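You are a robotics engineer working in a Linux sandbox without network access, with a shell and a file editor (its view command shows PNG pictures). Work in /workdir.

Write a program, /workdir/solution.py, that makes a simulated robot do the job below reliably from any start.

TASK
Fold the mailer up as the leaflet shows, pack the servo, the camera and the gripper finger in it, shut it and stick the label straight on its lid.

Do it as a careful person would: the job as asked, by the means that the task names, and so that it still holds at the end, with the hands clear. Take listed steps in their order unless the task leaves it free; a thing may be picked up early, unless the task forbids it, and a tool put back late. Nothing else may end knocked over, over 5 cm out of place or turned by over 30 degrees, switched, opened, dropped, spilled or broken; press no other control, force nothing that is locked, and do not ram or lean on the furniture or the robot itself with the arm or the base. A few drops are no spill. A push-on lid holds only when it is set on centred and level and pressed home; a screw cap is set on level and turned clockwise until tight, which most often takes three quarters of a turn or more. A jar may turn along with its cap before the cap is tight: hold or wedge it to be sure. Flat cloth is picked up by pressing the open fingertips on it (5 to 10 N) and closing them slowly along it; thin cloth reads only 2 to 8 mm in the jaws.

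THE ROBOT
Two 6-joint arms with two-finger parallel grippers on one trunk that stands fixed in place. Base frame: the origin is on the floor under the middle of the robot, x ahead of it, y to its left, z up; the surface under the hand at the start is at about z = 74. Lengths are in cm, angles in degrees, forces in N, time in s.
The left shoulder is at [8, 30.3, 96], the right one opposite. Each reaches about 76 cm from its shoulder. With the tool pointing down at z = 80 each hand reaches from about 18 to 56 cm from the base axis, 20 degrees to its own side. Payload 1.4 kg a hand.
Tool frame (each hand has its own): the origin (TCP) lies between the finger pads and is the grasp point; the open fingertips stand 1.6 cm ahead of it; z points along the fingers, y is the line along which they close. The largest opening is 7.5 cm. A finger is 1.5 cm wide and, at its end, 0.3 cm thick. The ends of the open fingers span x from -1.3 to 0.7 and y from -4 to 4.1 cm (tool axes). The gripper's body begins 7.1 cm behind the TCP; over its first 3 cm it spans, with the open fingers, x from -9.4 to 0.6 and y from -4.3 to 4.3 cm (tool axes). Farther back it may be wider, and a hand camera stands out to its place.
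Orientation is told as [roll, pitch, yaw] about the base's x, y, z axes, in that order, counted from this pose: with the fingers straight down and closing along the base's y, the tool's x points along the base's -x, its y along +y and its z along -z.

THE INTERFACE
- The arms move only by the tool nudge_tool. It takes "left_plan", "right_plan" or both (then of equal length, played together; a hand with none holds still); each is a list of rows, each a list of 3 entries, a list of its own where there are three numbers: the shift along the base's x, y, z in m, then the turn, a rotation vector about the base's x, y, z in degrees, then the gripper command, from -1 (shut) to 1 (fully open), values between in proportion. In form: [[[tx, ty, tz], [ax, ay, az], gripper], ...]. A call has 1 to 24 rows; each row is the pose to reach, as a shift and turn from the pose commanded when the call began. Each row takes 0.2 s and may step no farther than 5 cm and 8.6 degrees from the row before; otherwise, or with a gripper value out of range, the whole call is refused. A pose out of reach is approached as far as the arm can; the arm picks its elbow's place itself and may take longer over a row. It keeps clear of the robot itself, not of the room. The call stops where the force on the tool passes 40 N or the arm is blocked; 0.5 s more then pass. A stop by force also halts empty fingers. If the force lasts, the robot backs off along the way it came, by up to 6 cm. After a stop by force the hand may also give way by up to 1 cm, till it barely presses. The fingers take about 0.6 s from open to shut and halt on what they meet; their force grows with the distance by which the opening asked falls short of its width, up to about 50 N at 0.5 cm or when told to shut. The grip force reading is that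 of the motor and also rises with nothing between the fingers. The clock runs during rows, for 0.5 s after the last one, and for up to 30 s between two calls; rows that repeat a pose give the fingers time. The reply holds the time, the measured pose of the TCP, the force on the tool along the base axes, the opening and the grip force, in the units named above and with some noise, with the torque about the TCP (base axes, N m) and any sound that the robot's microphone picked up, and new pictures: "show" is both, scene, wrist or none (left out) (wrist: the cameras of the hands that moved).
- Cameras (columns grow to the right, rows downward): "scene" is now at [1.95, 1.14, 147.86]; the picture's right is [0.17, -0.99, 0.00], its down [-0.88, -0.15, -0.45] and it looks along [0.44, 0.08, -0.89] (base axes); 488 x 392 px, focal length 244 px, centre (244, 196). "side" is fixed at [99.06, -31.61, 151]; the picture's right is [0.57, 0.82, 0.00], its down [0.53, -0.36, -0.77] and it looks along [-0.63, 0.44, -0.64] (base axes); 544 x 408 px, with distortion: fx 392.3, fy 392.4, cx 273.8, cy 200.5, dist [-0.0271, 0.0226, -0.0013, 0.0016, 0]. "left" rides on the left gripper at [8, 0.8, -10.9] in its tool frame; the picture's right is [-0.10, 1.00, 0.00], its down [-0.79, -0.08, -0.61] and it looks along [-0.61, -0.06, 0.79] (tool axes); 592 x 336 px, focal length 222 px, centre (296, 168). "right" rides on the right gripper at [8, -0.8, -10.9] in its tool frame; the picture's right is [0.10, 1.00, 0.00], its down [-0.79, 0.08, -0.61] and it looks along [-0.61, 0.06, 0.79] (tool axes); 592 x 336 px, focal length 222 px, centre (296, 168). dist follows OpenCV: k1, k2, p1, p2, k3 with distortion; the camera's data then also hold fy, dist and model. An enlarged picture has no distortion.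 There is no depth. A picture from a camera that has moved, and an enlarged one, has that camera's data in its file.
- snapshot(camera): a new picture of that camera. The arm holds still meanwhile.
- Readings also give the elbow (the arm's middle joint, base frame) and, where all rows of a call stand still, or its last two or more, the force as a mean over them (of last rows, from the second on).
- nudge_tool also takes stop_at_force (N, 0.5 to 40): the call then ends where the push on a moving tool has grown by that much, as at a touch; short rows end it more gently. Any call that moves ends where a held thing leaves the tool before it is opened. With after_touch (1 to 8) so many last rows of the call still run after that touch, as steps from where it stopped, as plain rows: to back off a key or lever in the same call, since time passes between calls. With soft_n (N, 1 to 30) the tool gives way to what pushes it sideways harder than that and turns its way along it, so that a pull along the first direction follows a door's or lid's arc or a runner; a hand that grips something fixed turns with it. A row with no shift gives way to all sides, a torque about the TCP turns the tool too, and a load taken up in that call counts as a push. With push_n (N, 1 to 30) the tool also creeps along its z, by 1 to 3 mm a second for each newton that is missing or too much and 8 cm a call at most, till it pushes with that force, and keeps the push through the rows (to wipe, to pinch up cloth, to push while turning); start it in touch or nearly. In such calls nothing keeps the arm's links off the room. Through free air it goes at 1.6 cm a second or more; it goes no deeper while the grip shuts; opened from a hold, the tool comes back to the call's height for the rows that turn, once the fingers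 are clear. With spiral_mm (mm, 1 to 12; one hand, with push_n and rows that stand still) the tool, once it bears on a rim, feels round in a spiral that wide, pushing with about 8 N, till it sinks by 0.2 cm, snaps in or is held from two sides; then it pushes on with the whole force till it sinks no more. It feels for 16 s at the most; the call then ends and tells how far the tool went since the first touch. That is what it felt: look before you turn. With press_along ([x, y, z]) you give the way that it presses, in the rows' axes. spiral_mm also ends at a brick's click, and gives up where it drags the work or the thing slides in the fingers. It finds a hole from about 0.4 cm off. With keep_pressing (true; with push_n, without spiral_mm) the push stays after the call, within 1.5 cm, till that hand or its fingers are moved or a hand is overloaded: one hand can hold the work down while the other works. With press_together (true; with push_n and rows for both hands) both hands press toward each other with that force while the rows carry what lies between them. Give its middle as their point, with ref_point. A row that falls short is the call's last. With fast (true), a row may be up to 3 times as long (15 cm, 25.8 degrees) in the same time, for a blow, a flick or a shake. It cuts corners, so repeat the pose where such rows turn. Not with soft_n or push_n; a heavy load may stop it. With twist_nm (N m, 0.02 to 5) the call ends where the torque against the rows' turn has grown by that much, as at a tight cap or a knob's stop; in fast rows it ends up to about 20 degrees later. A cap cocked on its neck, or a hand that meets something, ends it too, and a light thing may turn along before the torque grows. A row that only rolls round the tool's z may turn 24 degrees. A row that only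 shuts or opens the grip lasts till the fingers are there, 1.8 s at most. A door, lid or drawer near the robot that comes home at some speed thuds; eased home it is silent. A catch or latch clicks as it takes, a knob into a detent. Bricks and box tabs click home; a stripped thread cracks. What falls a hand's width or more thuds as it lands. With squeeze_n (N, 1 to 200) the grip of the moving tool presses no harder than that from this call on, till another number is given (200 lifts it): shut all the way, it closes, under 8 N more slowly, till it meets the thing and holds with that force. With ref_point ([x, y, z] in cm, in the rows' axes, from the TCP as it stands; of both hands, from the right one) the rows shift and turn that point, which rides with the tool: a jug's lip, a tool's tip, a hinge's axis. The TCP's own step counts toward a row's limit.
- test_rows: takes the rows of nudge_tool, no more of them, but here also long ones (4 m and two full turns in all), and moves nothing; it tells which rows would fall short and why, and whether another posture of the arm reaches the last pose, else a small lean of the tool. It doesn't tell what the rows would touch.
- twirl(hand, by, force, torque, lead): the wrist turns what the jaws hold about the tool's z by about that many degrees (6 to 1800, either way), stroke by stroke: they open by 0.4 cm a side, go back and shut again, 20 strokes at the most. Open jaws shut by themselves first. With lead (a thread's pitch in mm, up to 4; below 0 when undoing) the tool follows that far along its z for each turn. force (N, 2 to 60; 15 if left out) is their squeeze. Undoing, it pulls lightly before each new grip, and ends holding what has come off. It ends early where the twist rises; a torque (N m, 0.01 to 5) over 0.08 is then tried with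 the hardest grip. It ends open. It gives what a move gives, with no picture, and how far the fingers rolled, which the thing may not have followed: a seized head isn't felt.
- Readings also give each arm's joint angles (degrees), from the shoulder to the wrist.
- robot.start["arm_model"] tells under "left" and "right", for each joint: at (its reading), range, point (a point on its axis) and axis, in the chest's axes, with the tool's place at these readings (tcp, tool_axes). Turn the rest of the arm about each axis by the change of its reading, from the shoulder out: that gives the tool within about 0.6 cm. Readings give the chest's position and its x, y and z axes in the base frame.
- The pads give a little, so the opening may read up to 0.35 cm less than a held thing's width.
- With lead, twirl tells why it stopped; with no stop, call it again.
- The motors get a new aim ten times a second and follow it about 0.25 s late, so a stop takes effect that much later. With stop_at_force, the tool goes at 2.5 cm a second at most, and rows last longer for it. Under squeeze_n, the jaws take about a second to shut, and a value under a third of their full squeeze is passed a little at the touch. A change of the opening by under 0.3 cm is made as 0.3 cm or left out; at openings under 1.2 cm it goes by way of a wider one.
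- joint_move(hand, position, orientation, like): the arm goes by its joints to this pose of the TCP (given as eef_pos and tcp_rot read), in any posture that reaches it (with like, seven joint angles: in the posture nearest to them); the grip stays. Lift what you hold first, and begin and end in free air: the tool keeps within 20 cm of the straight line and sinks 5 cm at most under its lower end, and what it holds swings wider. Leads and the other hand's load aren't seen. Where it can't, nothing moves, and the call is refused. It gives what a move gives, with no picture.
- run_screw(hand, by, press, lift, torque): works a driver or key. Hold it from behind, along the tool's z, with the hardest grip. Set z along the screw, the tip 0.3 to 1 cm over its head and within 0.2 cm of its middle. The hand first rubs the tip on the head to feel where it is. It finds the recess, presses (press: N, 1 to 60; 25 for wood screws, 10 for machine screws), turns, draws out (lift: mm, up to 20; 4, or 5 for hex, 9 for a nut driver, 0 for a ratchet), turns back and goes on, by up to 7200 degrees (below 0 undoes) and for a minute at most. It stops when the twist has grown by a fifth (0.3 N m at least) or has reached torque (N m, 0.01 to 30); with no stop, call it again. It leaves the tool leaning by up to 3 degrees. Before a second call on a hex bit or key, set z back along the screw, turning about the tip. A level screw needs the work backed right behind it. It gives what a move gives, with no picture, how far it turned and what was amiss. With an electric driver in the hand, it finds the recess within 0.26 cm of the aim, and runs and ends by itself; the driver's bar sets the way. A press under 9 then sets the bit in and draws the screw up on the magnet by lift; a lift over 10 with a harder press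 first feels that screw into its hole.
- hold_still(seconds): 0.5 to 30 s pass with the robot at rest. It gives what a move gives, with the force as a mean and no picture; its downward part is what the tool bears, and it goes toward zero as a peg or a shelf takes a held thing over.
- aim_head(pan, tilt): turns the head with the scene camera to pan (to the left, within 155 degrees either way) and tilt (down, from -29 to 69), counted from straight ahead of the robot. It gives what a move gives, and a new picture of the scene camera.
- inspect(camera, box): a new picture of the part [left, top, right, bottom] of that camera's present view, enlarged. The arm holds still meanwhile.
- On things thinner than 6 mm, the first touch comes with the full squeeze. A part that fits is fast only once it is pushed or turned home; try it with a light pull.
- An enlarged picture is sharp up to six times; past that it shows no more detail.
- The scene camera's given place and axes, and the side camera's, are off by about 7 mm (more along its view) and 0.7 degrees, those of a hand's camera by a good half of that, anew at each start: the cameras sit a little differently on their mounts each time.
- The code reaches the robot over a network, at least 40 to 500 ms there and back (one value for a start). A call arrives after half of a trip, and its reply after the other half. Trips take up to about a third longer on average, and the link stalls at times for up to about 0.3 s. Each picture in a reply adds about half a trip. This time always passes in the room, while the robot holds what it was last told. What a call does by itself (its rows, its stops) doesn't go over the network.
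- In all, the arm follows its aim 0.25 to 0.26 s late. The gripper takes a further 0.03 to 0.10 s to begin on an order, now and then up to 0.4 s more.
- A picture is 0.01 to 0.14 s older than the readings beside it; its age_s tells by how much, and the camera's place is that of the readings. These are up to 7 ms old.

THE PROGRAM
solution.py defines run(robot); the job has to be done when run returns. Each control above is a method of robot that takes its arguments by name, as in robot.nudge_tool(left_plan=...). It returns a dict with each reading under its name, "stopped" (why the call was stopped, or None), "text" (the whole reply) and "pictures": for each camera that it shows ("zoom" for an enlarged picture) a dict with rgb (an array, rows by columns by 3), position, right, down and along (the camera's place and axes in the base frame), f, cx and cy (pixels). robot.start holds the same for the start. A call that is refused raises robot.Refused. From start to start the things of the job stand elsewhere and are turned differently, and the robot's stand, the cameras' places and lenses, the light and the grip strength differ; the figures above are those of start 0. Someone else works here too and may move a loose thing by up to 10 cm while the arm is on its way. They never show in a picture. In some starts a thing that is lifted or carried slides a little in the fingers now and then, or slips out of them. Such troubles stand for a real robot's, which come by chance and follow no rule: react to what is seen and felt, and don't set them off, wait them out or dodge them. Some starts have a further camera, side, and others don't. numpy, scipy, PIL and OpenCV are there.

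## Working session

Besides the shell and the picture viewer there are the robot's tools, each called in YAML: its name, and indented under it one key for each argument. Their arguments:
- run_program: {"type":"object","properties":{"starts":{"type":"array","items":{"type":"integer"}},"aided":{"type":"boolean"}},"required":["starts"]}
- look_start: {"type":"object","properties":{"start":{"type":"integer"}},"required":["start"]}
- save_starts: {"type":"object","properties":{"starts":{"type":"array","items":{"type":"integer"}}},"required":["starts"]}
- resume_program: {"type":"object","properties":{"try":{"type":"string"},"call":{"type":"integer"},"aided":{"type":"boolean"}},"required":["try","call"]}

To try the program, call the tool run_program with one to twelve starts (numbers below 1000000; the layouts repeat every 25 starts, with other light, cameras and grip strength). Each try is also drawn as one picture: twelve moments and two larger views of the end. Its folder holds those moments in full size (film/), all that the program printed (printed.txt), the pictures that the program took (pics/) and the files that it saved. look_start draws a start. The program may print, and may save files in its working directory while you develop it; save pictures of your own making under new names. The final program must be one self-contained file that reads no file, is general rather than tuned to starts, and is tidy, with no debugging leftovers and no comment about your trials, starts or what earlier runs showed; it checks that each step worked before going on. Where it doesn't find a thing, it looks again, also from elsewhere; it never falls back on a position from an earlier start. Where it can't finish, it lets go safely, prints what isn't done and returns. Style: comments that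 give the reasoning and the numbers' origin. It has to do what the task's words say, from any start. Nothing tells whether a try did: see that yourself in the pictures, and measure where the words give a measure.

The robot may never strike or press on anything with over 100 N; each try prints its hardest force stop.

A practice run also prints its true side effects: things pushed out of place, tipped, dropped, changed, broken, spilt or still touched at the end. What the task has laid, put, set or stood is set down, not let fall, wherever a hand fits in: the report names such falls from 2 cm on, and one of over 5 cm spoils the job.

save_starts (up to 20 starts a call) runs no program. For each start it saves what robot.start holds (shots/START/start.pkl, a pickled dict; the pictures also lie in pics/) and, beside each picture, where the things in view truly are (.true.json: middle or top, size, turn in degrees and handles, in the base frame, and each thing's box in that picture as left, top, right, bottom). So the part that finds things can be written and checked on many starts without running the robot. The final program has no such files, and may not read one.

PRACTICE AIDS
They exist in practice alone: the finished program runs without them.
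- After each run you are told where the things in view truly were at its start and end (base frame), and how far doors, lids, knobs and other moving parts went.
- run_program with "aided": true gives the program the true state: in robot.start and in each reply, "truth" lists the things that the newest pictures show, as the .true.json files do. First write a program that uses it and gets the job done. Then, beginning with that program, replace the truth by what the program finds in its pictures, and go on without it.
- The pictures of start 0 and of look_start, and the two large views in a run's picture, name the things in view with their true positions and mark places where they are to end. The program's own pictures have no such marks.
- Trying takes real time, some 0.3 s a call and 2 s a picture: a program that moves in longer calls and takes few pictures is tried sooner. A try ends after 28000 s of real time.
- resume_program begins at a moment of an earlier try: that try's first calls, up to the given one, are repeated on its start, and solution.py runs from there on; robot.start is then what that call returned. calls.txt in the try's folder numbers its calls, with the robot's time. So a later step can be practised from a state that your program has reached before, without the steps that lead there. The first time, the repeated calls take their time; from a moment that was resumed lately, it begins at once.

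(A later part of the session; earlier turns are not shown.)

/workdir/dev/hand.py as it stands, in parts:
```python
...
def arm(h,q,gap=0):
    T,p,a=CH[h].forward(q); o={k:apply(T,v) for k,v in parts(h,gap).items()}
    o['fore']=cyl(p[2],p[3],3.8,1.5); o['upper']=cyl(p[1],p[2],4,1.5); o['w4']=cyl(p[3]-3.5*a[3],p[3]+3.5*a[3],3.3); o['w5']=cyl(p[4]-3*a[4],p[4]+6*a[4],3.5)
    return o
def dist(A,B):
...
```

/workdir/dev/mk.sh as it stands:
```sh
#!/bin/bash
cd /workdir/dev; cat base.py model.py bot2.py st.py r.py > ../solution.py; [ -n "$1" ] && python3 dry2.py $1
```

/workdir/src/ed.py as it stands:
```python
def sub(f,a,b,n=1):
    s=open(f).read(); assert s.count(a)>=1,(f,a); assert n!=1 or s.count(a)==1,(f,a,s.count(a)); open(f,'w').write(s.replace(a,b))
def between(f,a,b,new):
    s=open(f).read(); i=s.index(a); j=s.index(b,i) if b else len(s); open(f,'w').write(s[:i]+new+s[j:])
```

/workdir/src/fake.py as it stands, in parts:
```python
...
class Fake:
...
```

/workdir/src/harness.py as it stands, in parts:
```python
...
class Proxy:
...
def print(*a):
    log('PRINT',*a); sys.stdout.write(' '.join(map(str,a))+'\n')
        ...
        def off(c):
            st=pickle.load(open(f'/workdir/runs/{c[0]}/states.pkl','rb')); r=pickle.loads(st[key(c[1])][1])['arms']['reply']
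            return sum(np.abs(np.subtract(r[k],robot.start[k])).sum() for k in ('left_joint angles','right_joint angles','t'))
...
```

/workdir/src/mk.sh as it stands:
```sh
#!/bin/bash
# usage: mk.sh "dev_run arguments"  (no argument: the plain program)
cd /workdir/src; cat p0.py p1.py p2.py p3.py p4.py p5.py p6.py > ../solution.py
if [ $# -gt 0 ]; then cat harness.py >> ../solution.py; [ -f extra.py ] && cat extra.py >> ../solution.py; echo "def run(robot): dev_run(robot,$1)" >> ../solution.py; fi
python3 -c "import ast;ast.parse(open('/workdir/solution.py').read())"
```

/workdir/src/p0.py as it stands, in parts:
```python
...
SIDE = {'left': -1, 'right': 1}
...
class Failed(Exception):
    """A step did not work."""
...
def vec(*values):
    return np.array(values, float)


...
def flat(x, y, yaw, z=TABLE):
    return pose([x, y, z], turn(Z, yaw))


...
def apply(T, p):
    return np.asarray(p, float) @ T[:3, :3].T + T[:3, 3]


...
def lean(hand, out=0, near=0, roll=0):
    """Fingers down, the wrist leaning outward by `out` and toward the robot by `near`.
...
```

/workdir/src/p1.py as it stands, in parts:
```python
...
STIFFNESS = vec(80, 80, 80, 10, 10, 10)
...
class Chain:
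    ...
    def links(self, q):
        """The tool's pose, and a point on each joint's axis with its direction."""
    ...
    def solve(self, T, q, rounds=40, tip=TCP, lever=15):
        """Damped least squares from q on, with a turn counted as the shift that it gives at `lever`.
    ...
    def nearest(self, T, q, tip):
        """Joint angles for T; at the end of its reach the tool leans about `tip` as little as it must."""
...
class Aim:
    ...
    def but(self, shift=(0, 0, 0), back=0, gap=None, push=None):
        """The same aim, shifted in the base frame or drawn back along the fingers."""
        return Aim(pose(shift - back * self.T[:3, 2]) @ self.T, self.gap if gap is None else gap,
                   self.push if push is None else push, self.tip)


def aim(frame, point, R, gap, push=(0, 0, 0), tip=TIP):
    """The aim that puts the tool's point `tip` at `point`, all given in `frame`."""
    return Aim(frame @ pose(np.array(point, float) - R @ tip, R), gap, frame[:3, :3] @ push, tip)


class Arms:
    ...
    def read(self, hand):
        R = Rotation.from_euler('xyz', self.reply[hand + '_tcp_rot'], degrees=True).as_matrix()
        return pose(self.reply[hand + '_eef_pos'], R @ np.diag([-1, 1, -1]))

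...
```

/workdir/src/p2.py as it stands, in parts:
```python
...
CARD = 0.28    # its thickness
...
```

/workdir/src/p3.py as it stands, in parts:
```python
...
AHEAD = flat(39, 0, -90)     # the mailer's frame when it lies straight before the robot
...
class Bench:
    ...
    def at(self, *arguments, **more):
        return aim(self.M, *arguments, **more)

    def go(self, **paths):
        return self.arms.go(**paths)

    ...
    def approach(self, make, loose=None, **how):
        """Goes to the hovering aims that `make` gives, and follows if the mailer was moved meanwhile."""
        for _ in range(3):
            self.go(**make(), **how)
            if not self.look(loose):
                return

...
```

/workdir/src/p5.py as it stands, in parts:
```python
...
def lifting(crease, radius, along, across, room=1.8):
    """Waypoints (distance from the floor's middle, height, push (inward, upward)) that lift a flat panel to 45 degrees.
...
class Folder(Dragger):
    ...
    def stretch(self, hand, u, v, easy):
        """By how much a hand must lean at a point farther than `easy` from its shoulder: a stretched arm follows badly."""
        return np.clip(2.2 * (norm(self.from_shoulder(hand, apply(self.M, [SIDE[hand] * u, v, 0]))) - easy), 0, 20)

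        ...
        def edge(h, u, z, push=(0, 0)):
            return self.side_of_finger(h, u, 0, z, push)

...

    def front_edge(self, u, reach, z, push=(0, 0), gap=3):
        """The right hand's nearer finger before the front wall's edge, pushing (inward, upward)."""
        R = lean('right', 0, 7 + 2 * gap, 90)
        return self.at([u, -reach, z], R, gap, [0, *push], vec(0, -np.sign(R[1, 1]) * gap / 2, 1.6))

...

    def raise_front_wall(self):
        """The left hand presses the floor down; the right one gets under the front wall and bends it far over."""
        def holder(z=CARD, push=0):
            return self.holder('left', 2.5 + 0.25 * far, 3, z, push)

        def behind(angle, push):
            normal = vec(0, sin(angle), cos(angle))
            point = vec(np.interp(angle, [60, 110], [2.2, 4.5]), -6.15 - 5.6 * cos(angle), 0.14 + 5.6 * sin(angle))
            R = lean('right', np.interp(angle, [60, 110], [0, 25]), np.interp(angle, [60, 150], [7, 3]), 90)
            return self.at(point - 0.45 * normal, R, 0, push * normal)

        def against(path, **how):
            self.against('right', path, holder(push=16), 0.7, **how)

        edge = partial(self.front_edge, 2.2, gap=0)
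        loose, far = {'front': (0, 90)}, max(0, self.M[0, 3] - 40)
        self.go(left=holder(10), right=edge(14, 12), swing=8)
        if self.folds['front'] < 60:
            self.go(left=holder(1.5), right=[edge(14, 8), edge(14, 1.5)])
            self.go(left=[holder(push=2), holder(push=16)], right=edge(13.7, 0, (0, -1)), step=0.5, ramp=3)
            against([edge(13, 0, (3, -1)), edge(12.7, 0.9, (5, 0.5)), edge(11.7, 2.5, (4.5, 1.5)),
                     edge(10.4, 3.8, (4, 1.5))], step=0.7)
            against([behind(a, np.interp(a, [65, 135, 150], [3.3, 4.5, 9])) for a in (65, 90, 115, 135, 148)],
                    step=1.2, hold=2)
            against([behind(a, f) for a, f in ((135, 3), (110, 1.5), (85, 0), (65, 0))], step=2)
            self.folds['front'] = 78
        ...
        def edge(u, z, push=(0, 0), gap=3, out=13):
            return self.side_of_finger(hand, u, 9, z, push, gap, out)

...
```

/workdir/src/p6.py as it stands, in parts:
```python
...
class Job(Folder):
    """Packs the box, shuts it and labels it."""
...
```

```bash
cd /workdir; cat > /tmp/hp.py <<'E'
import sys; sys.path.insert(0,'/workdir/src'); sys.path.insert(0,'/workdir/dev')
import fake,hand
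exec(open('/workdir/src/off.py').read())
R=fake.Fake(0); J=Job(R)
def cmd(h,w):
    ch=J.arms.chain[h]; q=ch.at
    st=aim(AHEAD,[SIDE[h]*22,0,10],lean(h,0,10),0).T
    for s in (0,.35,.7): q=ch.solve(between(st,w.T,s),q,8)[0]
    q=ch.nearest(w.T,q,w.tip); now,p,a=ch.links(q); lag=np.degrees(np.cross(a,apply(now,w.tip)-p)@w.push/100/STIFFNESS)
    return q,q+lag,lag
def test(uh,v,out,roll,up,outp,near_add=0,nearp=13):
    res=[]
    for x,y in ((40,-3),(40,2),(40,9),(47.5,2),(47.5,6)):
        J.M=flat(x,y,-90); best=9; L=0; el=99
        for w in (lifting(6.15,6.65,13.5,5)[i] for i in (3,20,-1)):
            Rr=lean('right',outp,nearp,90); a=J.at([up,-w[0],w[1]],Rr,3,[0,*w[2]],vec(0,-np.sign(Rr[1,1])*1.5,1.6))
            b=J.at([uh,v,CARD],lean('left',out,near_add+J.stretch('left',-uh,v,42+out/6),roll),0,[0,0,-17]); b=b.but(push=b.push-0.57*a.push*[1,1,0])
            try: qa,ca,la=cmd('right',a); qb,cb,lb=cmd('left',b)
            except Failed: best=-1; break
            for A,B in ((qa,qb),(ca,cb)): best=min(best,hand.dist(hand.arm('right',A,3),hand.arm('left',B,0))[0])
            L=max(L,abs(lb[:3]).max()); el=min(el,qb[2])
        res.append(f'{best:.1f}/{L:.1f}/{el:.0f}')
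    print(dict(uh=uh,v=v,out=out,roll=roll,up=up,outp=outp),*res,flush=True)
for a in eval(sys.argv[1]): test(*a)
E
python3 /tmp/hp.py "[(-2.5,3,30,0,2.2,0),(-4,3,30,0,2.2,0),(0,3,30,0,2.4,15),(0,3,40,0,2.4,15),(0,4.5,40,0,2.4,22),(-2.4,3,40,0,-2.4,20),(-2.4,4.5,40,0,-2.4,25),(0,3,40,30,2.4,15),(0,3,40,-20,2.4,15),(0,3,45,90,2.4,20),(-2.4,3,45,90,-2.4,25)]"
```

```text
{'uh': -2.5, 'v': 3, 'out': 30, 'roll': 0, 'up': 2.2, 'outp': 0} 0.8/6.6/85 0.9/6.2/89 0.9/5.9/94 0.3/7.1/74 1.0/6.9/71
{'uh': -4, 'v': 3, 'out': 30, 'roll': 0, 'up': 2.2, 'outp': 0} 2.0/6.5/84 2.0/6.1/90 1.8/5.8/94 1.8/7.0/73 2.1/6.8/70
{'uh': 0, 'v': 3, 'out': 30, 'roll': 0, 'up': 2.4, 'outp': 15} 1.7/6.7/86 1.8/6.4/86 1.6/6.0/92 1.0/7.2/75 1.4/7.0/73
{'uh': 0, 'v': 3, 'out': 40, 'roll': 0, 'up': 2.4, 'outp': 15} 3.4/6.7/88 3.5/6.3/91 3.5/5.9/95 2.6/7.2/74 3.0/6.9/70
{'uh': 0, 'v': 4.5, 'out': 40, 'roll': 0, 'up': 2.4, 'outp': 22} 5.0/6.9/85 5.3/6.5/86 5.1/6.1/90 4.6/7.3/72 4.8/7.1/68
{'uh': -2.4, 'v': 3, 'out': 40, 'roll': 0, 'up': -2.4, 'outp': 20} 3.1/6.5/88 2.9/6.2/93 2.6/5.8/96 2.3/7.0/72 2.9/6.8/68
{'uh': -2.4, 'v': 4.5, 'out': 40, 'roll': 0, 'up': -2.4, 'outp': 25} 4.2/6.7/84 3.8/6.4/88 3.6/6.0/91 3.8/7.2/70 4.1/7.0/66
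{'uh': 0, 'v': 3, 'out': 40, 'roll': 30, 'up': 2.4, 'outp': 15} 3.7/6.7/87 4.0/6.4/91 4.2/6.0/97 2.5/7.2/75 2.8/7.0/72
{'uh': 0, 'v': 3, 'out': 40, 'roll': -20, 'up': 2.4, 'outp': 15} 1.6/6.7/90 0.9/6.3/93 0.6/5.9/96 1.3/7.1/76 1.5/6.9/72
{'uh': 0, 'v': 3, 'out': 45, 'roll': 90, 'up': 2.4, 'outp': 20} 1.9/6.8/98 1.2/6.4/99 0.6/6.0/99 2.1/7.2/89 1.5/7.0/86
{'uh': -2.4, 'v': 3, 'out': 45, 'roll': 90, 'up': -2.4, 'outp': 25} 0.2/6.6/99 0.2/6.3/99 0.1/5.9/99 0.9/7.1/87 0.2/6.9/84
```

```bash
cd /workdir/src; cat > /tmp/e4.py <<'E'
import sys; sys.path.insert(0,'/workdir/src')
from ed import *
f='p5.py'
between(f,"    def front_edge(","    def raise_front_wall",'''    def front_edge(self, reach, z, push=(0, 0), gap=3):
        """The right hand's nearer finger before the front wall's edge, beside its notch, pushing (inward, upward)."""
        R = lean('right', 4 * gap, 7 + 2 * gap, 90)
        return self.at([2.1, -reach, z], R, gap, [0, *push], vec(0, -np.sign(R[1, 1]) * gap / 2, 1.6))

    def lift_front_wall(self):
        """The left hand presses the floor down in line with the right one, which lifts the front wall's edge.

        17 N, with a lean against half the push, are as much as the left shoulder gives.
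        """
        def holder(z=CARD, push=0):
            return self.holder('left', -0.3, 3, z, push, out=38)

        def against(waypoints, **how):
            self.against('right', [self.front_edge(*w) for w in waypoints], holder(push=17), 0.57, **how)

        for along in (13, 14.5, 11.5, 13):
            self.approach(lambda: dict(left=self.holder('left', 3, 3, 10), right=self.front_edge(13.5, 12)), {'front': (0, 90)})
            if self.folds['front'] > 9:
                return
            self.go(left=holder(1.5), right=[self.front_edge(14.2, z) for z in (8, 1.2)])
            self.go(left=[holder(push=2), holder(push=17)], step=0.5, ramp=3)
            against(lifting(6.15, 6.65, along, 5, 1.3), step=0.5, ramp=1.5)
            against([(11.6, 4.4, (2, 0)), (14.2, 3.8)], step=1, ramp=3)
            self.go(left=holder(), ramp=5)
        raise Failed('the front wall does not lift')

''')
sub(f,"edge = partial(self.front_edge, 2.2, gap=0)","edge = partial(self.front_edge, gap=0)")
sub(f,"        self.go(left=holder(10), right=edge(14, 12), swing=8)\n","")
E
python3 /tmp/e4.py; ./mk.sh "resume=[('088_start161',(7,0),None,9),('088_start166',(4,0),None,5)],tries=1";timeout 550 python3 dry.py "[0,16,22]" -u 5 2>&1 | grep -A22 "= raising\|^   ok" | grep -v "take\|aside\|stroke\|fixture\| = " | cut -c1-200
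```

```text
   36 [l body-table -1.5]
   37 [l body-table -3.4] [hands cam-fa 2.3] [l motor-table 0.7]
   38 [hands cam-fa 2.9] [l body-table -3.5] [l motor-table 0.6]
   39 [l body-table -2.8]
   40 [l body-table -0.3]
   43 [hands cam-body 2.5] [l body-table 0.4]
   44 [hands cam-fb 2.2] [l body-table -0.6] [hands cam-fa 1.5]
   45 [l body-table -0.5]
   46 [l body-table -0.2]
   ok 47 106 work [ 40.   2. -90.]
#### layout 16
   46 [hands cam-fb 2.6]
   47 [hands cam-fb 2.6] [l body-table -2.4] [l motor-table 0.8]
   48 [l body-table -4.5] [l motor-table -0.6] [hands fore-fb 2.1]
   49 [hands fore-fb 2.1] [l body-table -4.6] [l motor-table -0.7] [hands w4-fb 2.3]
   50 [l body-table -3.8] [l motor-table -0.1]
   51 [l body-table -0.9]
   54 [l body-table -0.2]
   55 [l body-table -1.3]
   56 [l body-table -1.1]
   57 [l body-table -0.8]
   ok 58 120 work [ 47.5   1.  -90. ]
#### layout 22
   62 [l body-table -1.0]
   63 [l body-table -2.9] [hands cam-fb 2.8] [hands cam-fa 2.0]
   64 [hands cam-fa 2.8] [l body-table -3.0]
   65 [l body-table -2.3]
   66 [l body-table 0.1]
   69 [hands cam-body 2.9] [l body-table 0.8]
   70 [hands cam-body 2.4] [l body-table -0.2] [hands cam-fb 1.9] [hands cam-fa 2.9]
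   71 [l body-table -0.1]
   72 [l body-table 0.1]
   ok 73 145 work [ 41.5   9.  -90. ]
```

resume_program:
  try: "088_start166"
  call: 98
  aided: true

```text
start 166: the program ran to its end; ended at 268 s after 32 calls; force stops 0; side effects: spares box is still touched; picture: runs/097_start166/film.png
truly, at the start (base frame, cm): mailer middle [47.6, -10.9, 74.1], turned -113.0 degrees; servo middle [41.4, 41.0, 74.9], turned 12.0 degrees; mailer inside top [48.0, -11.1, 74.3], turned -113.0 degrees; camera middle [39.4, 15.8, 74.9], turned 131.0 degrees; gripper finger middle [53.7, 34.1, 74.9], turned -50.0 degrees; label middle [56.3, -36.9, 81.5], turned -120.0 degrees; mailer right inner wall middle [39.7, -30.0, 74.1], turned to 0.0 degrees (shut 90.0, open 0.0); mailer right wall top middle [41.1, -26.6, 74.1], turned to 0.0 degrees (shut 90.0, open 0.0); mailer left front ear middle [43.6, 4.0, 74.1], turned to -0.0 degrees (shut 90.0, open 0.0); mailer right outer wall middle [42.5, -23.1, 74.1], turned to 0.0 degrees (shut 90.0, open 0.0); mailer right front ear middle [34.2, -18.6, 74.1], turned to -0.0 degrees (shut 90.0, open 0.0); mailer right back ear middle [51.6, -25.8, 74.1], turned to 0.0 degrees (shut 90.0, open 0.0); mailer front wall middle [38.8, -7.3, 74.1], turned to 0.0 degrees (shut 90.0, open 0.0); label feeder middle [60.0, -39.0, 77.7], turned -120.0 degrees; mailer left wall top middle [54.1, 4.8, 74.1], turned to 0.0 degrees (shut 90.0, open 0.0); mailer left inner wall middle [55.6, 8.2, 74.1], turned to 0.0 degrees (shut 90.0, open 0.0)
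truly, at the end (base frame, cm): mailer middle [45.3, 1.5, 74.1], turned -90.0 degrees; servo middle [41.4, 41.0, 74.9], turned 12.0 degrees; mailer inside top [45.7, 1.5, 74.3], turned -90.0 degrees; camera middle [35.5, 33.7, 74.9], turned -150.0 degrees; gripper finger middle [53.7, 34.1, 74.9], turned -50.0 degrees; label middle [56.3, -36.9, 81.5], turned -120.0 degrees; mailer front wall middle [35.7, 1.5, 74.2], turned to 0.1 degrees (shut 90.0, open 0.0); mailer back wall middle [54.8, 1.5, 74.2], turned to 0.0 degrees (shut 90.0, open 0.0); mailer right front ear middle [35.8, -10.7, 74.2], turned to 0.2 degrees (shut 90.0, open 0.0); mailer left outer wall middle [45.3, 14.8, 74.2], turned to 0.1 degrees (shut 90.0, open 0.0); mailer left back ear middle [54.7, 13.8, 74.2], turned to 0.5 degrees (shut 90.0, open 0.0); mailer right outer wall middle [45.2, -11.7, 74.2], turned to 1.1 degrees (shut 90.0, open 0.0); mailer right back ear middle [54.7, -10.8, 74.2], turned to 0.4 degrees (shut 90.0, open 0.0); mailer left front ear middle [35.9, 13.8, 74.2], turned to 0.3 degrees (shut 90.0, open 0.0); mailer lid middle [64.2, 1.5, 74.2], turned to -0.0 degrees (shut 90.0, open 0.0); mailer left wall top middle [45.3, 18.5, 74.2], turned to 0.5 degrees (shut 90.0, open 0.0)
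truly, parts that move: mailer right inner wall turns from 90 (shut) to 0 (open) degrees: 0 at the start, 0 to 50.5 on the way, 50.5 at the end; mailer right wall top turns from 90 (shut) to 0 (open) degrees: 0 at the start, 0 to 1.3 on the way, 1.3 at the end; mailer left front ear turns from 90 (shut) to 0 (open) degrees: -0 at the start, -0 to 0.3 on the way, 0.3 at the end; mailer right outer wall turns from 90 (shut) to 0 (open) degrees: 0 at the start, 0 to 1.5 on the way, 1.1 at the end; mailer right front ear turns from 90 (shut) to 0 (open) degrees: -0 at the start, -0 to 0.2 on the way, 0.2 at the end; mailer right back ear turns from 90 (shut) to 0 (open) degrees: 0 at the start, 0 to 0.4 on the way, 0.4 at the end; mailer front wall turns from 90 (shut) to 0 (open) degrees: 0 at the start, 0 to 0.1 on the way, 0.1 at the end; mailer left wall top turns from 90 (shut) to 0 (open) degrees: 0 at the start, 0 to 1.2 on the way, 0.5 at the end
STOP Failed('the front wall does not lift')
```

resume_program:
  try: "088_start161"
  call: 184
  aided: true

```text
start 161: the program ran to its end; ended at 442 s after 33 calls; force stops 0; side effects: none; picture: runs/098_start161/film.png
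truly, at the start (base frame, cm): mailer middle [33.0, -9.2, 74.1], turned -96.0 degrees; servo middle [38.5, 22.0, 74.9], turned 145.0 degrees; mailer inside top [33.4, -9.2, 74.3], turned -96.0 degrees; camera middle [47.9, 11.9, 74.9], turned 33.0 degrees; gripper finger middle [20.4, 11.2, 74.9], turned -14.0 degrees; label middle [37.0, -49.2, 81.5], turned -83.0 degrees; mailer left wall top middle [34.8, 7.7, 74.1], turned to 0.0 degrees (shut 90.0, open 0.0); mailer left inner wall middle [35.1, 11.4, 74.1], turned to 0.0 degrees (shut 90.0, open 0.0); mailer left outer wall middle [34.4, 4.0, 74.1], turned to 0.0 degrees (shut 90.0, open 0.0); mailer left front ear middle [24.9, 4.0, 74.1], turned to -0.0 degrees (shut 90.0, open 0.0); mailer left back ear middle [43.7, 2.0, 74.1], turned to 0.0 degrees (shut 90.0, open 0.0); mailer right outer wall middle [31.7, -22.4, 74.1], turned to 0.0 degrees (shut 90.0, open 0.0); mailer right front ear middle [22.4, -20.4, 74.1], turned to -0.0 degrees (shut 90.0, open 0.0); mailer front wall middle [23.6, -8.2, 74.1], turned to 0.0 degrees (shut 90.0, open 0.0); mailer right wall top middle [31.3, -26.1, 74.1], turned to 0.0 degrees (shut 90.0, open 0.0); mailer right back ear middle [41.2, -22.3, 74.1], turned to 0.0 degrees (shut 90.0, open 0.0)
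truly, at the end (base frame, cm): mailer middle [39.1, -4.1, 74.1], turned -93.0 degrees; servo middle [40.6, 30.1, 74.9], turned 180.0 degrees; mailer inside top [39.5, -4.1, 74.3], turned -93.0 degrees; camera middle [52.6, 21.8, 74.9], turned -1.0 degrees; gripper finger middle [37.0, 38.7, 74.9], turned 13.0 degrees; label middle [37.0, -49.2, 81.5], turned -83.0 degrees; mailer left front ear middle [35.2, 5.4, 78.0], turned to 93.1 degrees (shut 90.0, open 0.0); mailer left back ear middle [48.9, 4.9, 76.9], turned to 91.5 degrees (shut 90.0, open 0.0); mailer left outer wall middle [39.7, 9.1, 74.2], turned to 0.1 degrees (shut 90.0, open 0.0); mailer left inner wall middle [40.0, 15.9, 76.2], turned to 36.5 degrees (shut 90.0, open 0.0); mailer right inner wall middle [38.2, -24.1, 76.2], turned to 35.7 degrees (shut 90.0, open 0.0); mailer left wall top middle [39.8, 12.9, 74.2], turned to 0.8 degrees (shut 90.0, open 0.0); mailer right back ear middle [48.1, -13.9, 76.9], turned to 91.4 degrees (shut 90.0, open 0.0); mailer right wall top middle [38.4, -21.1, 74.2], turned to 0.8 degrees (shut 90.0, open 0.0); mailer right outer wall middle [38.5, -17.3, 74.2], turned to 0.2 degrees (shut 90.0, open 0.0); mailer front wall middle [32.1, -3.8, 77.4], turned to 75.7 degrees (shut 90.0, open 0.0)
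truly, parts that move: mailer left wall top turns from 90 (shut) to 0 (open) degrees: 0 at the start, 0 to 0.9 on the way, 0.8 at the end; mailer left inner wall turns from 90 (shut) to 0 (open) degrees: 0 at the start, 0 to 36.6 on the way, 36.5 at the end; mailer left outer wall turns from 90 (shut) to 0 (open) degrees: 0 at the start, 0 to 0.2 on the way, 0.1 at the end; mailer left front ear turns from 90 (shut) to 0 (open) degrees: -0 at the start, -0 to 93.2 on the way, 93.1 at the end; mailer left back ear turns from 90 (shut) to 0 (open) degrees: 0 at the start, 0 to 172 on the way, 91.5 at the end; mailer right outer wall turns from 90 (shut) to 0 (open) degrees: 0 at the start, 0 to 0.3 on the way, 0.2 at the end; mailer right front ear turns from 90 (shut) to 0 (open) degrees: -0 at the start, -0 to 92.1 on the way, 92 at the end; mailer front wall turns from 90 (shut) to 0 (open) degrees: 0 at the start, 0 to 75.8 on the way, 75.7 at the end
```

```bash
cd /workdir; for d in $(ls -dt runs/* | head -2); do echo "## $d"; cut -c1-165 $d/log.txt; done
```

```text
## runs/098_start161
RESUME ('088_start161', (7, 0), None, 9) 0.0
=== 7,0 folding the left back ear call 184 t 0 20:29:15
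185 LOOK [ 39.   -3.9 -92.3] err [-0.1  0.2 -0.3] n 164  
186   l[-16.0,-2.0,13.9] e[0,0,-0.1] F[-1,-2,0] g1.99 r[16.0,-2.1,14.0] e[0,-0.1,0] F[-1,-2,0] g2.02  MAI(39.1,-4.1,0.1,-92) SER(40.6,30.1,0.9,180) CAM(52.6,21.8,0.9
187   l[-17.4,9.4,11.1] e[0.1,0.4,0.1] F[1,1,0] g3.00 r[9.2,4.8,12.1] e[0.2,-0.2,0.1] F[1,-3,0] g00  
188 LOOK [ 39.   -3.9 -92.2] err [-0.1  0.2 -0.2] n 255  {'Lbe': 0}
189   l[-16.7,9.0,1.4] e[0.1,0,0.1] F[-1,-1,0] g3.00 r[2.5,4.9,1.6] e[0,-0.1,0.1] F[1,0,0] g00  
190   r[3.0,4.6,0.2] e[0.5,-0.4,-0.1] F[2,-2,22] g00  
192   l[-9.0,8.4,3.8] e[4.5,-0.6,-0.4] F[0,0,-1] g3.00 a[-1,-8,-2] r[2.7,4.5,0.3] e[0.2,-0.5,0] F[7,0,19] g00  
193   l[-17.0,8.7,3.2] e[0,-0.3,-0.2] F[1,3,-1] g3.00 r[2.9,4.6,0.2] e[0.4,-0.4,-0.1] F[2,-1,20] g00  
195   l[-13.6,8.8,3.6] e[-0.2,-0.2,-0.5] F[-8,0,3] g3.04 r[2.8,4.5,0.2] e[0.3,-0.5,0] F[6,1,22] g00  Lbe=36 
196   l[-17.0,8.9,3.3] e[0,-0.1,-0.1] F[2,2,-1] g3.00 r[2.9,4.6,0.2] e[0.4,-0.4,-0.1] F[2,-1,22] g00  Lbe=14 
197   l[-16.4,9.1,0.3] e[0.1,0.1,0] F[-1,0,1] g00 r[2.8,4.6,0.3] e[0.3,-0.4,0] F[1,0,11] g00  
198   l[-12.1,9.0,4.2] e[-0.3,0,0.5] F[-3,-2,2] g00 r[2.8,4.6,0.3] e[0.3,-0.4,0] F[3,-1,10] g00  Lbe=62 
199   l[-5.0,9.1,1.1] e[0.3,0.1,-0.2] F[0,0,3] g00 r[2.8,4.6,0.3] e[0.3,-0.4,0] F[0,3,11] g00  Lbe=172 
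200   l[-10.8,8.9,4.1] e[-0.1,-0.1,-0.3] F[1,4,0] g00 r[2.8,4.6,0.3] e[0.3,-0.4,0] F[2,-1,11] g00  Lbe=92 
201   l[-20.1,9.0,11.9] e[-0.1,0,-0.2] F[1,1,0] g00 r[12.2,2.8,12.1] e[0.2,-0.2,0.1] F[-1,0,0] g00  
202 LOOK [ 39.1  -3.9 -92.4] err [-0.   0.2  0.6] n 279  {'Lbe': 91}
=== 8,0 folding the right back ear call 202 t 406 20:30:43
203 LOOK [ 39.1  -3.9 -92.4] err [-0.   0.2  0.6] n 279  
204   l[-15.9,-2.1,14.0] e[0.1,-0.1,0] F[1,2,0] g1.99 r[16.1,-2.0,14.0] e[0.1,0,0] F[-1,1,-1] g1.99  
205   l[-9.0,5.0,12.0] e[0,0,0] F[-2,-3,0] g00 r[17.4,8.8,11.1] e[-0.1,-0.2,0.1] F[-1,-3,-1] g3.00  
206 LOOK [ 39.1  -3.9 -92.4] err [-0.   0.2  0.6] n 264  {'Rbe': 1}
207   l[-2.3,4.8,1.6] e[0.2,-0.2,0.1] F[-1,-1,2] g00 r[16.8,8.9,1.3] e[0,-0.1,0.1] F[0,1,0] g3.00  
208   l[-2.7,4.6,0.1] e[-0.2,-0.4,-0.2] F[-1,-1,19] g00  
210   l[-2.4,4.6,0.1] e[0.1,-0.4,-0.1] F[-7,-1,18] g00 r[13.9,8.8,3.4] e[0.5,-0.2,-0.7] F[10,0,5] g3.08  Rbe=34 
211   l[-2.7,4.6,0] e[-0.2,-0.4,-0.3] F[-1,-1,20] g00 r[17.0,8.8,3.2] e[0,-0.2,-0.1] F[0,0,1] g3.00  Rbe=13 
212   l[-2.6,4.7,0.3] e[-0.1,-0.3,0] F[-1,0,11] g00 r[16.5,8.8,0.2] e[0,-0.2,0] F[0,-1,0] g00  
213   l[-2.5,4.7,0.3] e[0,-0.3,0] F[-2,0,11] g00 r[12.3,8.9,4.1] e[0.5,-0.1,0.5] F[2,0,0] g00  Rbe=62 
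214   l[-2.6,4.7,0.3] e[-0.1,-0.3,0] F[-1,0,11] g00 r[5.2,9.1,1.1] e[-0.1,0.1,-0.2] F[1,-1,1] g00  Rbe=172 
215   l[-2.6,4.7,0.3] e[-0.1,-0.3,0] F[-1,-1,11] g00 r[10.9,8.8,4.2] e[0.1,-0.2,-0.1] F[0,-1,-1] g00  Rbe=92 
216   l[-12.1,2.8,11.7] e[-0.1,-0.2,-0.3] F[0,0,0] g00 r[20,8.8,11.9] e[0,-0.2,-0.1] F[0,2,0] g00  
217 LOOK [ 39.1  -3.9 -92.3] err [-0.   0.2  0.7] n 280  {'Rbe': 92}
=== end call 217 t 441 20:31:48
STATE Rfe=92 Lfe=93 F=76 Li=36 Lt=1 Lo=0 Ro=0 Rt=1 Ri=36 Lbe=92 Rbe=91 Lw=0 B=0 lid=-0 Rw=0
## runs/097_start166
RESUME ('088_start166', (4, 0), None, 5) 0.09999999999999432
=== 4,0 raising the front wall call 98 t 0 20:25:31
99   l[-3.0,2.9,10] e[0,-0.1,0] F[-1,-2,0] g00 r[2.2,-13.5,12.1] e[0.1,0,0.1] F[-3,1,0] g3.01  MAI(46.0,1.9,0.2,-91) SER(41.4,41.0,0.9,12) CAM(35.5,33.7,0.9,-150) GR
100 LOOK [ 45.4   1.8 -90.6] err [-0.6 -0.1  0.4] n 154  {'F': 0}
101   l[0.1,2.8,1.3] e[-0.2,-0.2,-0.2] F[1,0,0] g00 r[2.3,-14.2,1.2] e[0.2,0,0] F[0,-1,0] g3.01  
102   l[-0.1,2.4,0] e[-0.4,-0.6,-0.3] F[0,0,18] g00  
104   l[0,1.5,-0.2] e[-0.3,-1.5,-0.5] F[0,5,18] g00 a[-4,1,0] r[1.5,-3.6,7.6] e[-0.6,7.2,2.7] F[1,-1,0] g3.01 a[15,3,-4]  
105   l[-0.1,2.1,-0.1] e[-0.4,-0.9,-0.4] F[-2,1,19] g00 r[2.1,-14.1,3.9] e[0,0.1,0.1] F[-2,1,-1] g3.01  
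106   l[0.5,2.5,0.7] e[0.2,-0.5,0.4] F[-1,-2,1] g00  
107   l[-3.1,3.0,9.8] e[-0.1,0,-0.2] F[1,1,-1] g00 r[1.9,-13.4,12.1] e[-0.2,0.1,0.1] F[-2,0,-1] g3.01  
108 LOOK [ 45.2   1.8 -90.5] err [-0.6  0.   0.5] n 153  {'F': 1}
109   l[0.2,2.9,1.4] e[-0.1,-0.1,-0.1] F[-1,-1,1] g00 r[2.3,-14.2,1.2] e[0.2,0,0] F[0,0,1] g3.01  
110   l[0,2.6,-0.1] e[-0.3,-0.4,-0.4] F[0,-2,17] g00  
112   l[0,1.4,-0.2] e[-0.3,-1.6,-0.5] F[-1,7,18] g00 a[-3,1,0] r[1.4,-3.2,7.4] e[-0.7,7.7,2.6] F[1,-1,0] g3.01 a[16,3,-4]  MAI(45.4,1.8,0.1,-90) 
113   l[-0.1,2.0,-0.1] e[-0.4,-1.0,-0.3] F[-2,-1,18] g00 r[2.2,-14.0,3.7] e[0.1,0.2,-0.1] F[-1,1,0] g3.01  
114   l[0.4,2.6,0.7] e[0.1,-0.4,0.4] F[-2,1,2] g00  
115   l[-3.2,2.9,9.9] e[-0.2,-0.1,-0.1] F[0,0,-1] g00 r[2.3,-13.3,11.8] e[0.2,0.2,-0.2] F[0,0,-1] g3.01  
116 LOOK [ 44.8   1.7 -90.1] err [-0.7 -0.1 -0.1] n 154  {'F': 0}
117   l[0.2,2.9,1.6] e[-0.1,-0.1,0.1] F[0,0,0] g00 r[2.1,-14.3,1.1] e[0,-0.1,-0.1] F[-1,0,0] g3.01  
118   l[0,2.5,0] e[-0.3,-0.5,-0.3] F[-1,0,18] g00  
120   l[0.1,2.0,-0.2] e[-0.2,-1.0,-0.5] F[-1,6,18] g00 r[1.4,-4.2,7.1] e[-0.7,6.7,2.3] F[1,-1,0] g3.01 a[14,3,-3]  
121   l[0,2.5,-0.1] e[-0.3,-0.5,-0.3] F[-2,1,18] g00 r[2.1,-14.0,3.7] e[0,0.2,-0.1] F[-2,2,-1] g3.01  
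122   l[0.5,2.6,0.7] e[0.2,-0.4,0.4] F[0,0,1] g00  
123   l[-3.0,2.8,10] e[0,-0.2,0] F[0,-2,-1] g00 r[2.1,-13.4,11.9] e[0,0.1,-0.1] F[-1,1,-1] g3.01  
124 LOOK [ 44.8   1.7 -90.1] err [-0.6 -0.  -0.1] n 153  {'F': 1}
125   l[0.1,3.0,1.8] e[-0.2,0,0.3] F[-1,-1,0] g00 r[2.2,-14.3,1.2] e[0.1,-0.1,0] F[1,-1,1] g3.01  
126   l[-0.1,2.6,-0.1] e[-0.4,-0.4,-0.3] F[-1,1,18] g00  
128   l[0,1.8,-0.2] e[-0.3,-1.2,-0.5] F[-1,5,16] g00 r[1.4,-3.7,7.5] e[-0.7,7.2,2.6] F[2,-2,0] g3.01 a[15,3,-3]  
129   l[-0.1,2.3,-0.1] e[-0.4,-0.7,-0.3] F[-2,0,18] g00 r[2.2,-13.9,3.8] e[0.1,0.3,0] F[-2,1,-1] g3.01  
130   l[0.4,2.8,0.6] e[0.1,-0.2,0.3] F[-1,-4,3] g00  
FAILED Failed('the front wall does not lift')

PRINT STOP Failed('the front wall does not lift')
STATE B=0 F=0 Lo=0 Lbe=0 Rfe=0 Lt=0 Lfe=0 Li=36 lid=-0 Ro=1 Rbe=0
```

```bash
cd /workdir/src; ls -la; wc -l p*.py; cat mk.sh; cat extra.py
```

```text
total 220
drwxr-xr-x  2 agent agent  4096 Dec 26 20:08 .
drwxr-xr-x 11 agent agent  4096 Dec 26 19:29 ..
-rw-r--r--  1 agent agent  1897 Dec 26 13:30 collect.py
-rwxr-xr-x  1 agent agent   239 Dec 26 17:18 ctx.sh
-rw-r--r--  1 agent agent  4982 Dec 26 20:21 dry.py
-rwxr-xr-x  1 agent agent    96 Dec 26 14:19 dry_all.sh
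-rw-r--r--  1 agent agent   279 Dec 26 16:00 ed.py
-rw-r--r--  1 agent agent  1674 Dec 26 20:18 extra.py
-rw-r--r--  1 agent agent   761 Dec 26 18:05 extra_seat.txt
-rw-r--r--  1 agent agent  3317 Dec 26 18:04 fake.py
-rw-r--r--  1 agent agent  8335 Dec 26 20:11 harness.py
-rwxr-xr-x  1 agent agent   361 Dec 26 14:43 last.sh
-rwxr-xr-x  1 agent agent   402 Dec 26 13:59 mk.sh
-rw-r--r--  1 agent agent  2063 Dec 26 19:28 off.py
-rw-r--r--  1 agent agent  3057 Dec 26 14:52 p0.py
-rw-r--r--  1 agent agent 12539 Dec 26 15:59 p1.py
-rw-r--r--  1 agent agent 22720 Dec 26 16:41 p2.py
-rw-r--r--  1 agent agent 12164 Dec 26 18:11 p3.py
-rw-r--r--  1 agent agent 14288 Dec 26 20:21 p4.py
-rw-r--r--  1 agent agent 25297 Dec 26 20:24 p5.py
-rw-r--r--  1 agent agent 16767 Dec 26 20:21 p6.py
-rw-r--r--  1 agent agent   456 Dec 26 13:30 q.py
-rw-r--r--  1 agent agent  1832 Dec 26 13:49 t1.py
-rw-r--r--  1 agent agent  2871 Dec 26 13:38 t2.py
-rw-r--r--  1 agent agent  1528 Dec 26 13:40 t3.py
-rw-r--r--  1 agent agent   855 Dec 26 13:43 t4.py
-rw-r--r--  1 agent agent   842 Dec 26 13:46 t5.py
-rw-r--r--  1 agent agent   701 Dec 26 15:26 t6.py
-rw-r--r--  1 agent agent  1295 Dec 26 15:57 t7.py
   132 p0.py
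   251 p1.py
   458 p2.py
   238 p3.py
   254 p4.py
   473 p5.py
   315 p6.py
  2121 total
#!/bin/bash
# usage: mk.sh "dev_run arguments"  (no argument: the plain program)
cd /workdir/src; cat p0.py p1.py p2.py p3.py p4.py p5.py p6.py > ../solution.py
if [ $# -gt 0 ]; then cat harness.py >> ../solution.py; [ -f extra.py ] && cat extra.py >> ../solution.py; echo "def run(robot): dev_run(robot,$1)" >> ../solution.py; fi
python3 -c "import ast;ast.parse(open('/workdir/solution.py').read())"
def seat_right(job): job.seat_inner_wall('right')
def seat_left(job): job.seat_inner_wall('left')
def near_shot(job,name):
    P=job.arms.robot; pic=P.inspect(camera='right',box=[236,150,356,218])['pictures']['zoom']
    cv2.imwrite(f'z_{name}.png',(255*(pic['rgb'][:,:,::-1]/255.)**0.6).astype(np.uint8))
def front(self):
    def holder(z=CARD, push=0): return self.holder('left', 2.5 + 0.25 * far, 3, z, push)
    def edge(v, z, push=(0, 0), gap=3):
        R = lean('right', 0, 7 + 2.3 * gap, 90)
        return self.at([2.2, v, z], R, gap, [0, *push], vec(0, -np.sign(R[1, 1]) * gap / 2, 1.6))
    def arc(angle):
        reach, z, push = lifting(angle, 6.65, 14, 5)
        return edge(-6.15 - reach, z, push)
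    def against(path, **how): self.against('right', path, holder(push=17), 0.57, **how)
    loose, far = {'front': (0, 90)}, max(0, self.M[0, 3] - 40)
    log('edge',self.edge)
    self.approach(lambda: dict(left=[holder(10)], right=[edge(-13, 12)]), loose)
    self.go(left=holder(1.5), right=[edge(-14.2, 8), edge(-14.2, 1.2)])
    self.go(left=[holder(push=2), holder(push=17)], step=0.5, ramp=3)
    against([edge(-14.2, 1.2), edge(-14.2, 0, (0, -3))], step=0.5)
    shot(self,'right',name='a'); near_shot(self,'a')
    against([edge(-13, 0, (2, -3))], step=0.5, ramp=1.5)
    against([edge(-12.8, 0, (7, -4))], step=0.5, ramp=1.5)
    against([edge(-12.8, 0, (14, -4))], step=0.5, ramp=1.5)
    near_shot(self,'b')
    against([edge(-12.8, 0, (14, -2))], step=0.5, ramp=1.5)
    for a in (0,2,4,6,9,12):
        against([arc(a)], step=0.5)
        log('F',self.arms.robot.truth['mailer front wall']['now'])
        if a in (2,6): near_shot(self,f'c{a}')
```

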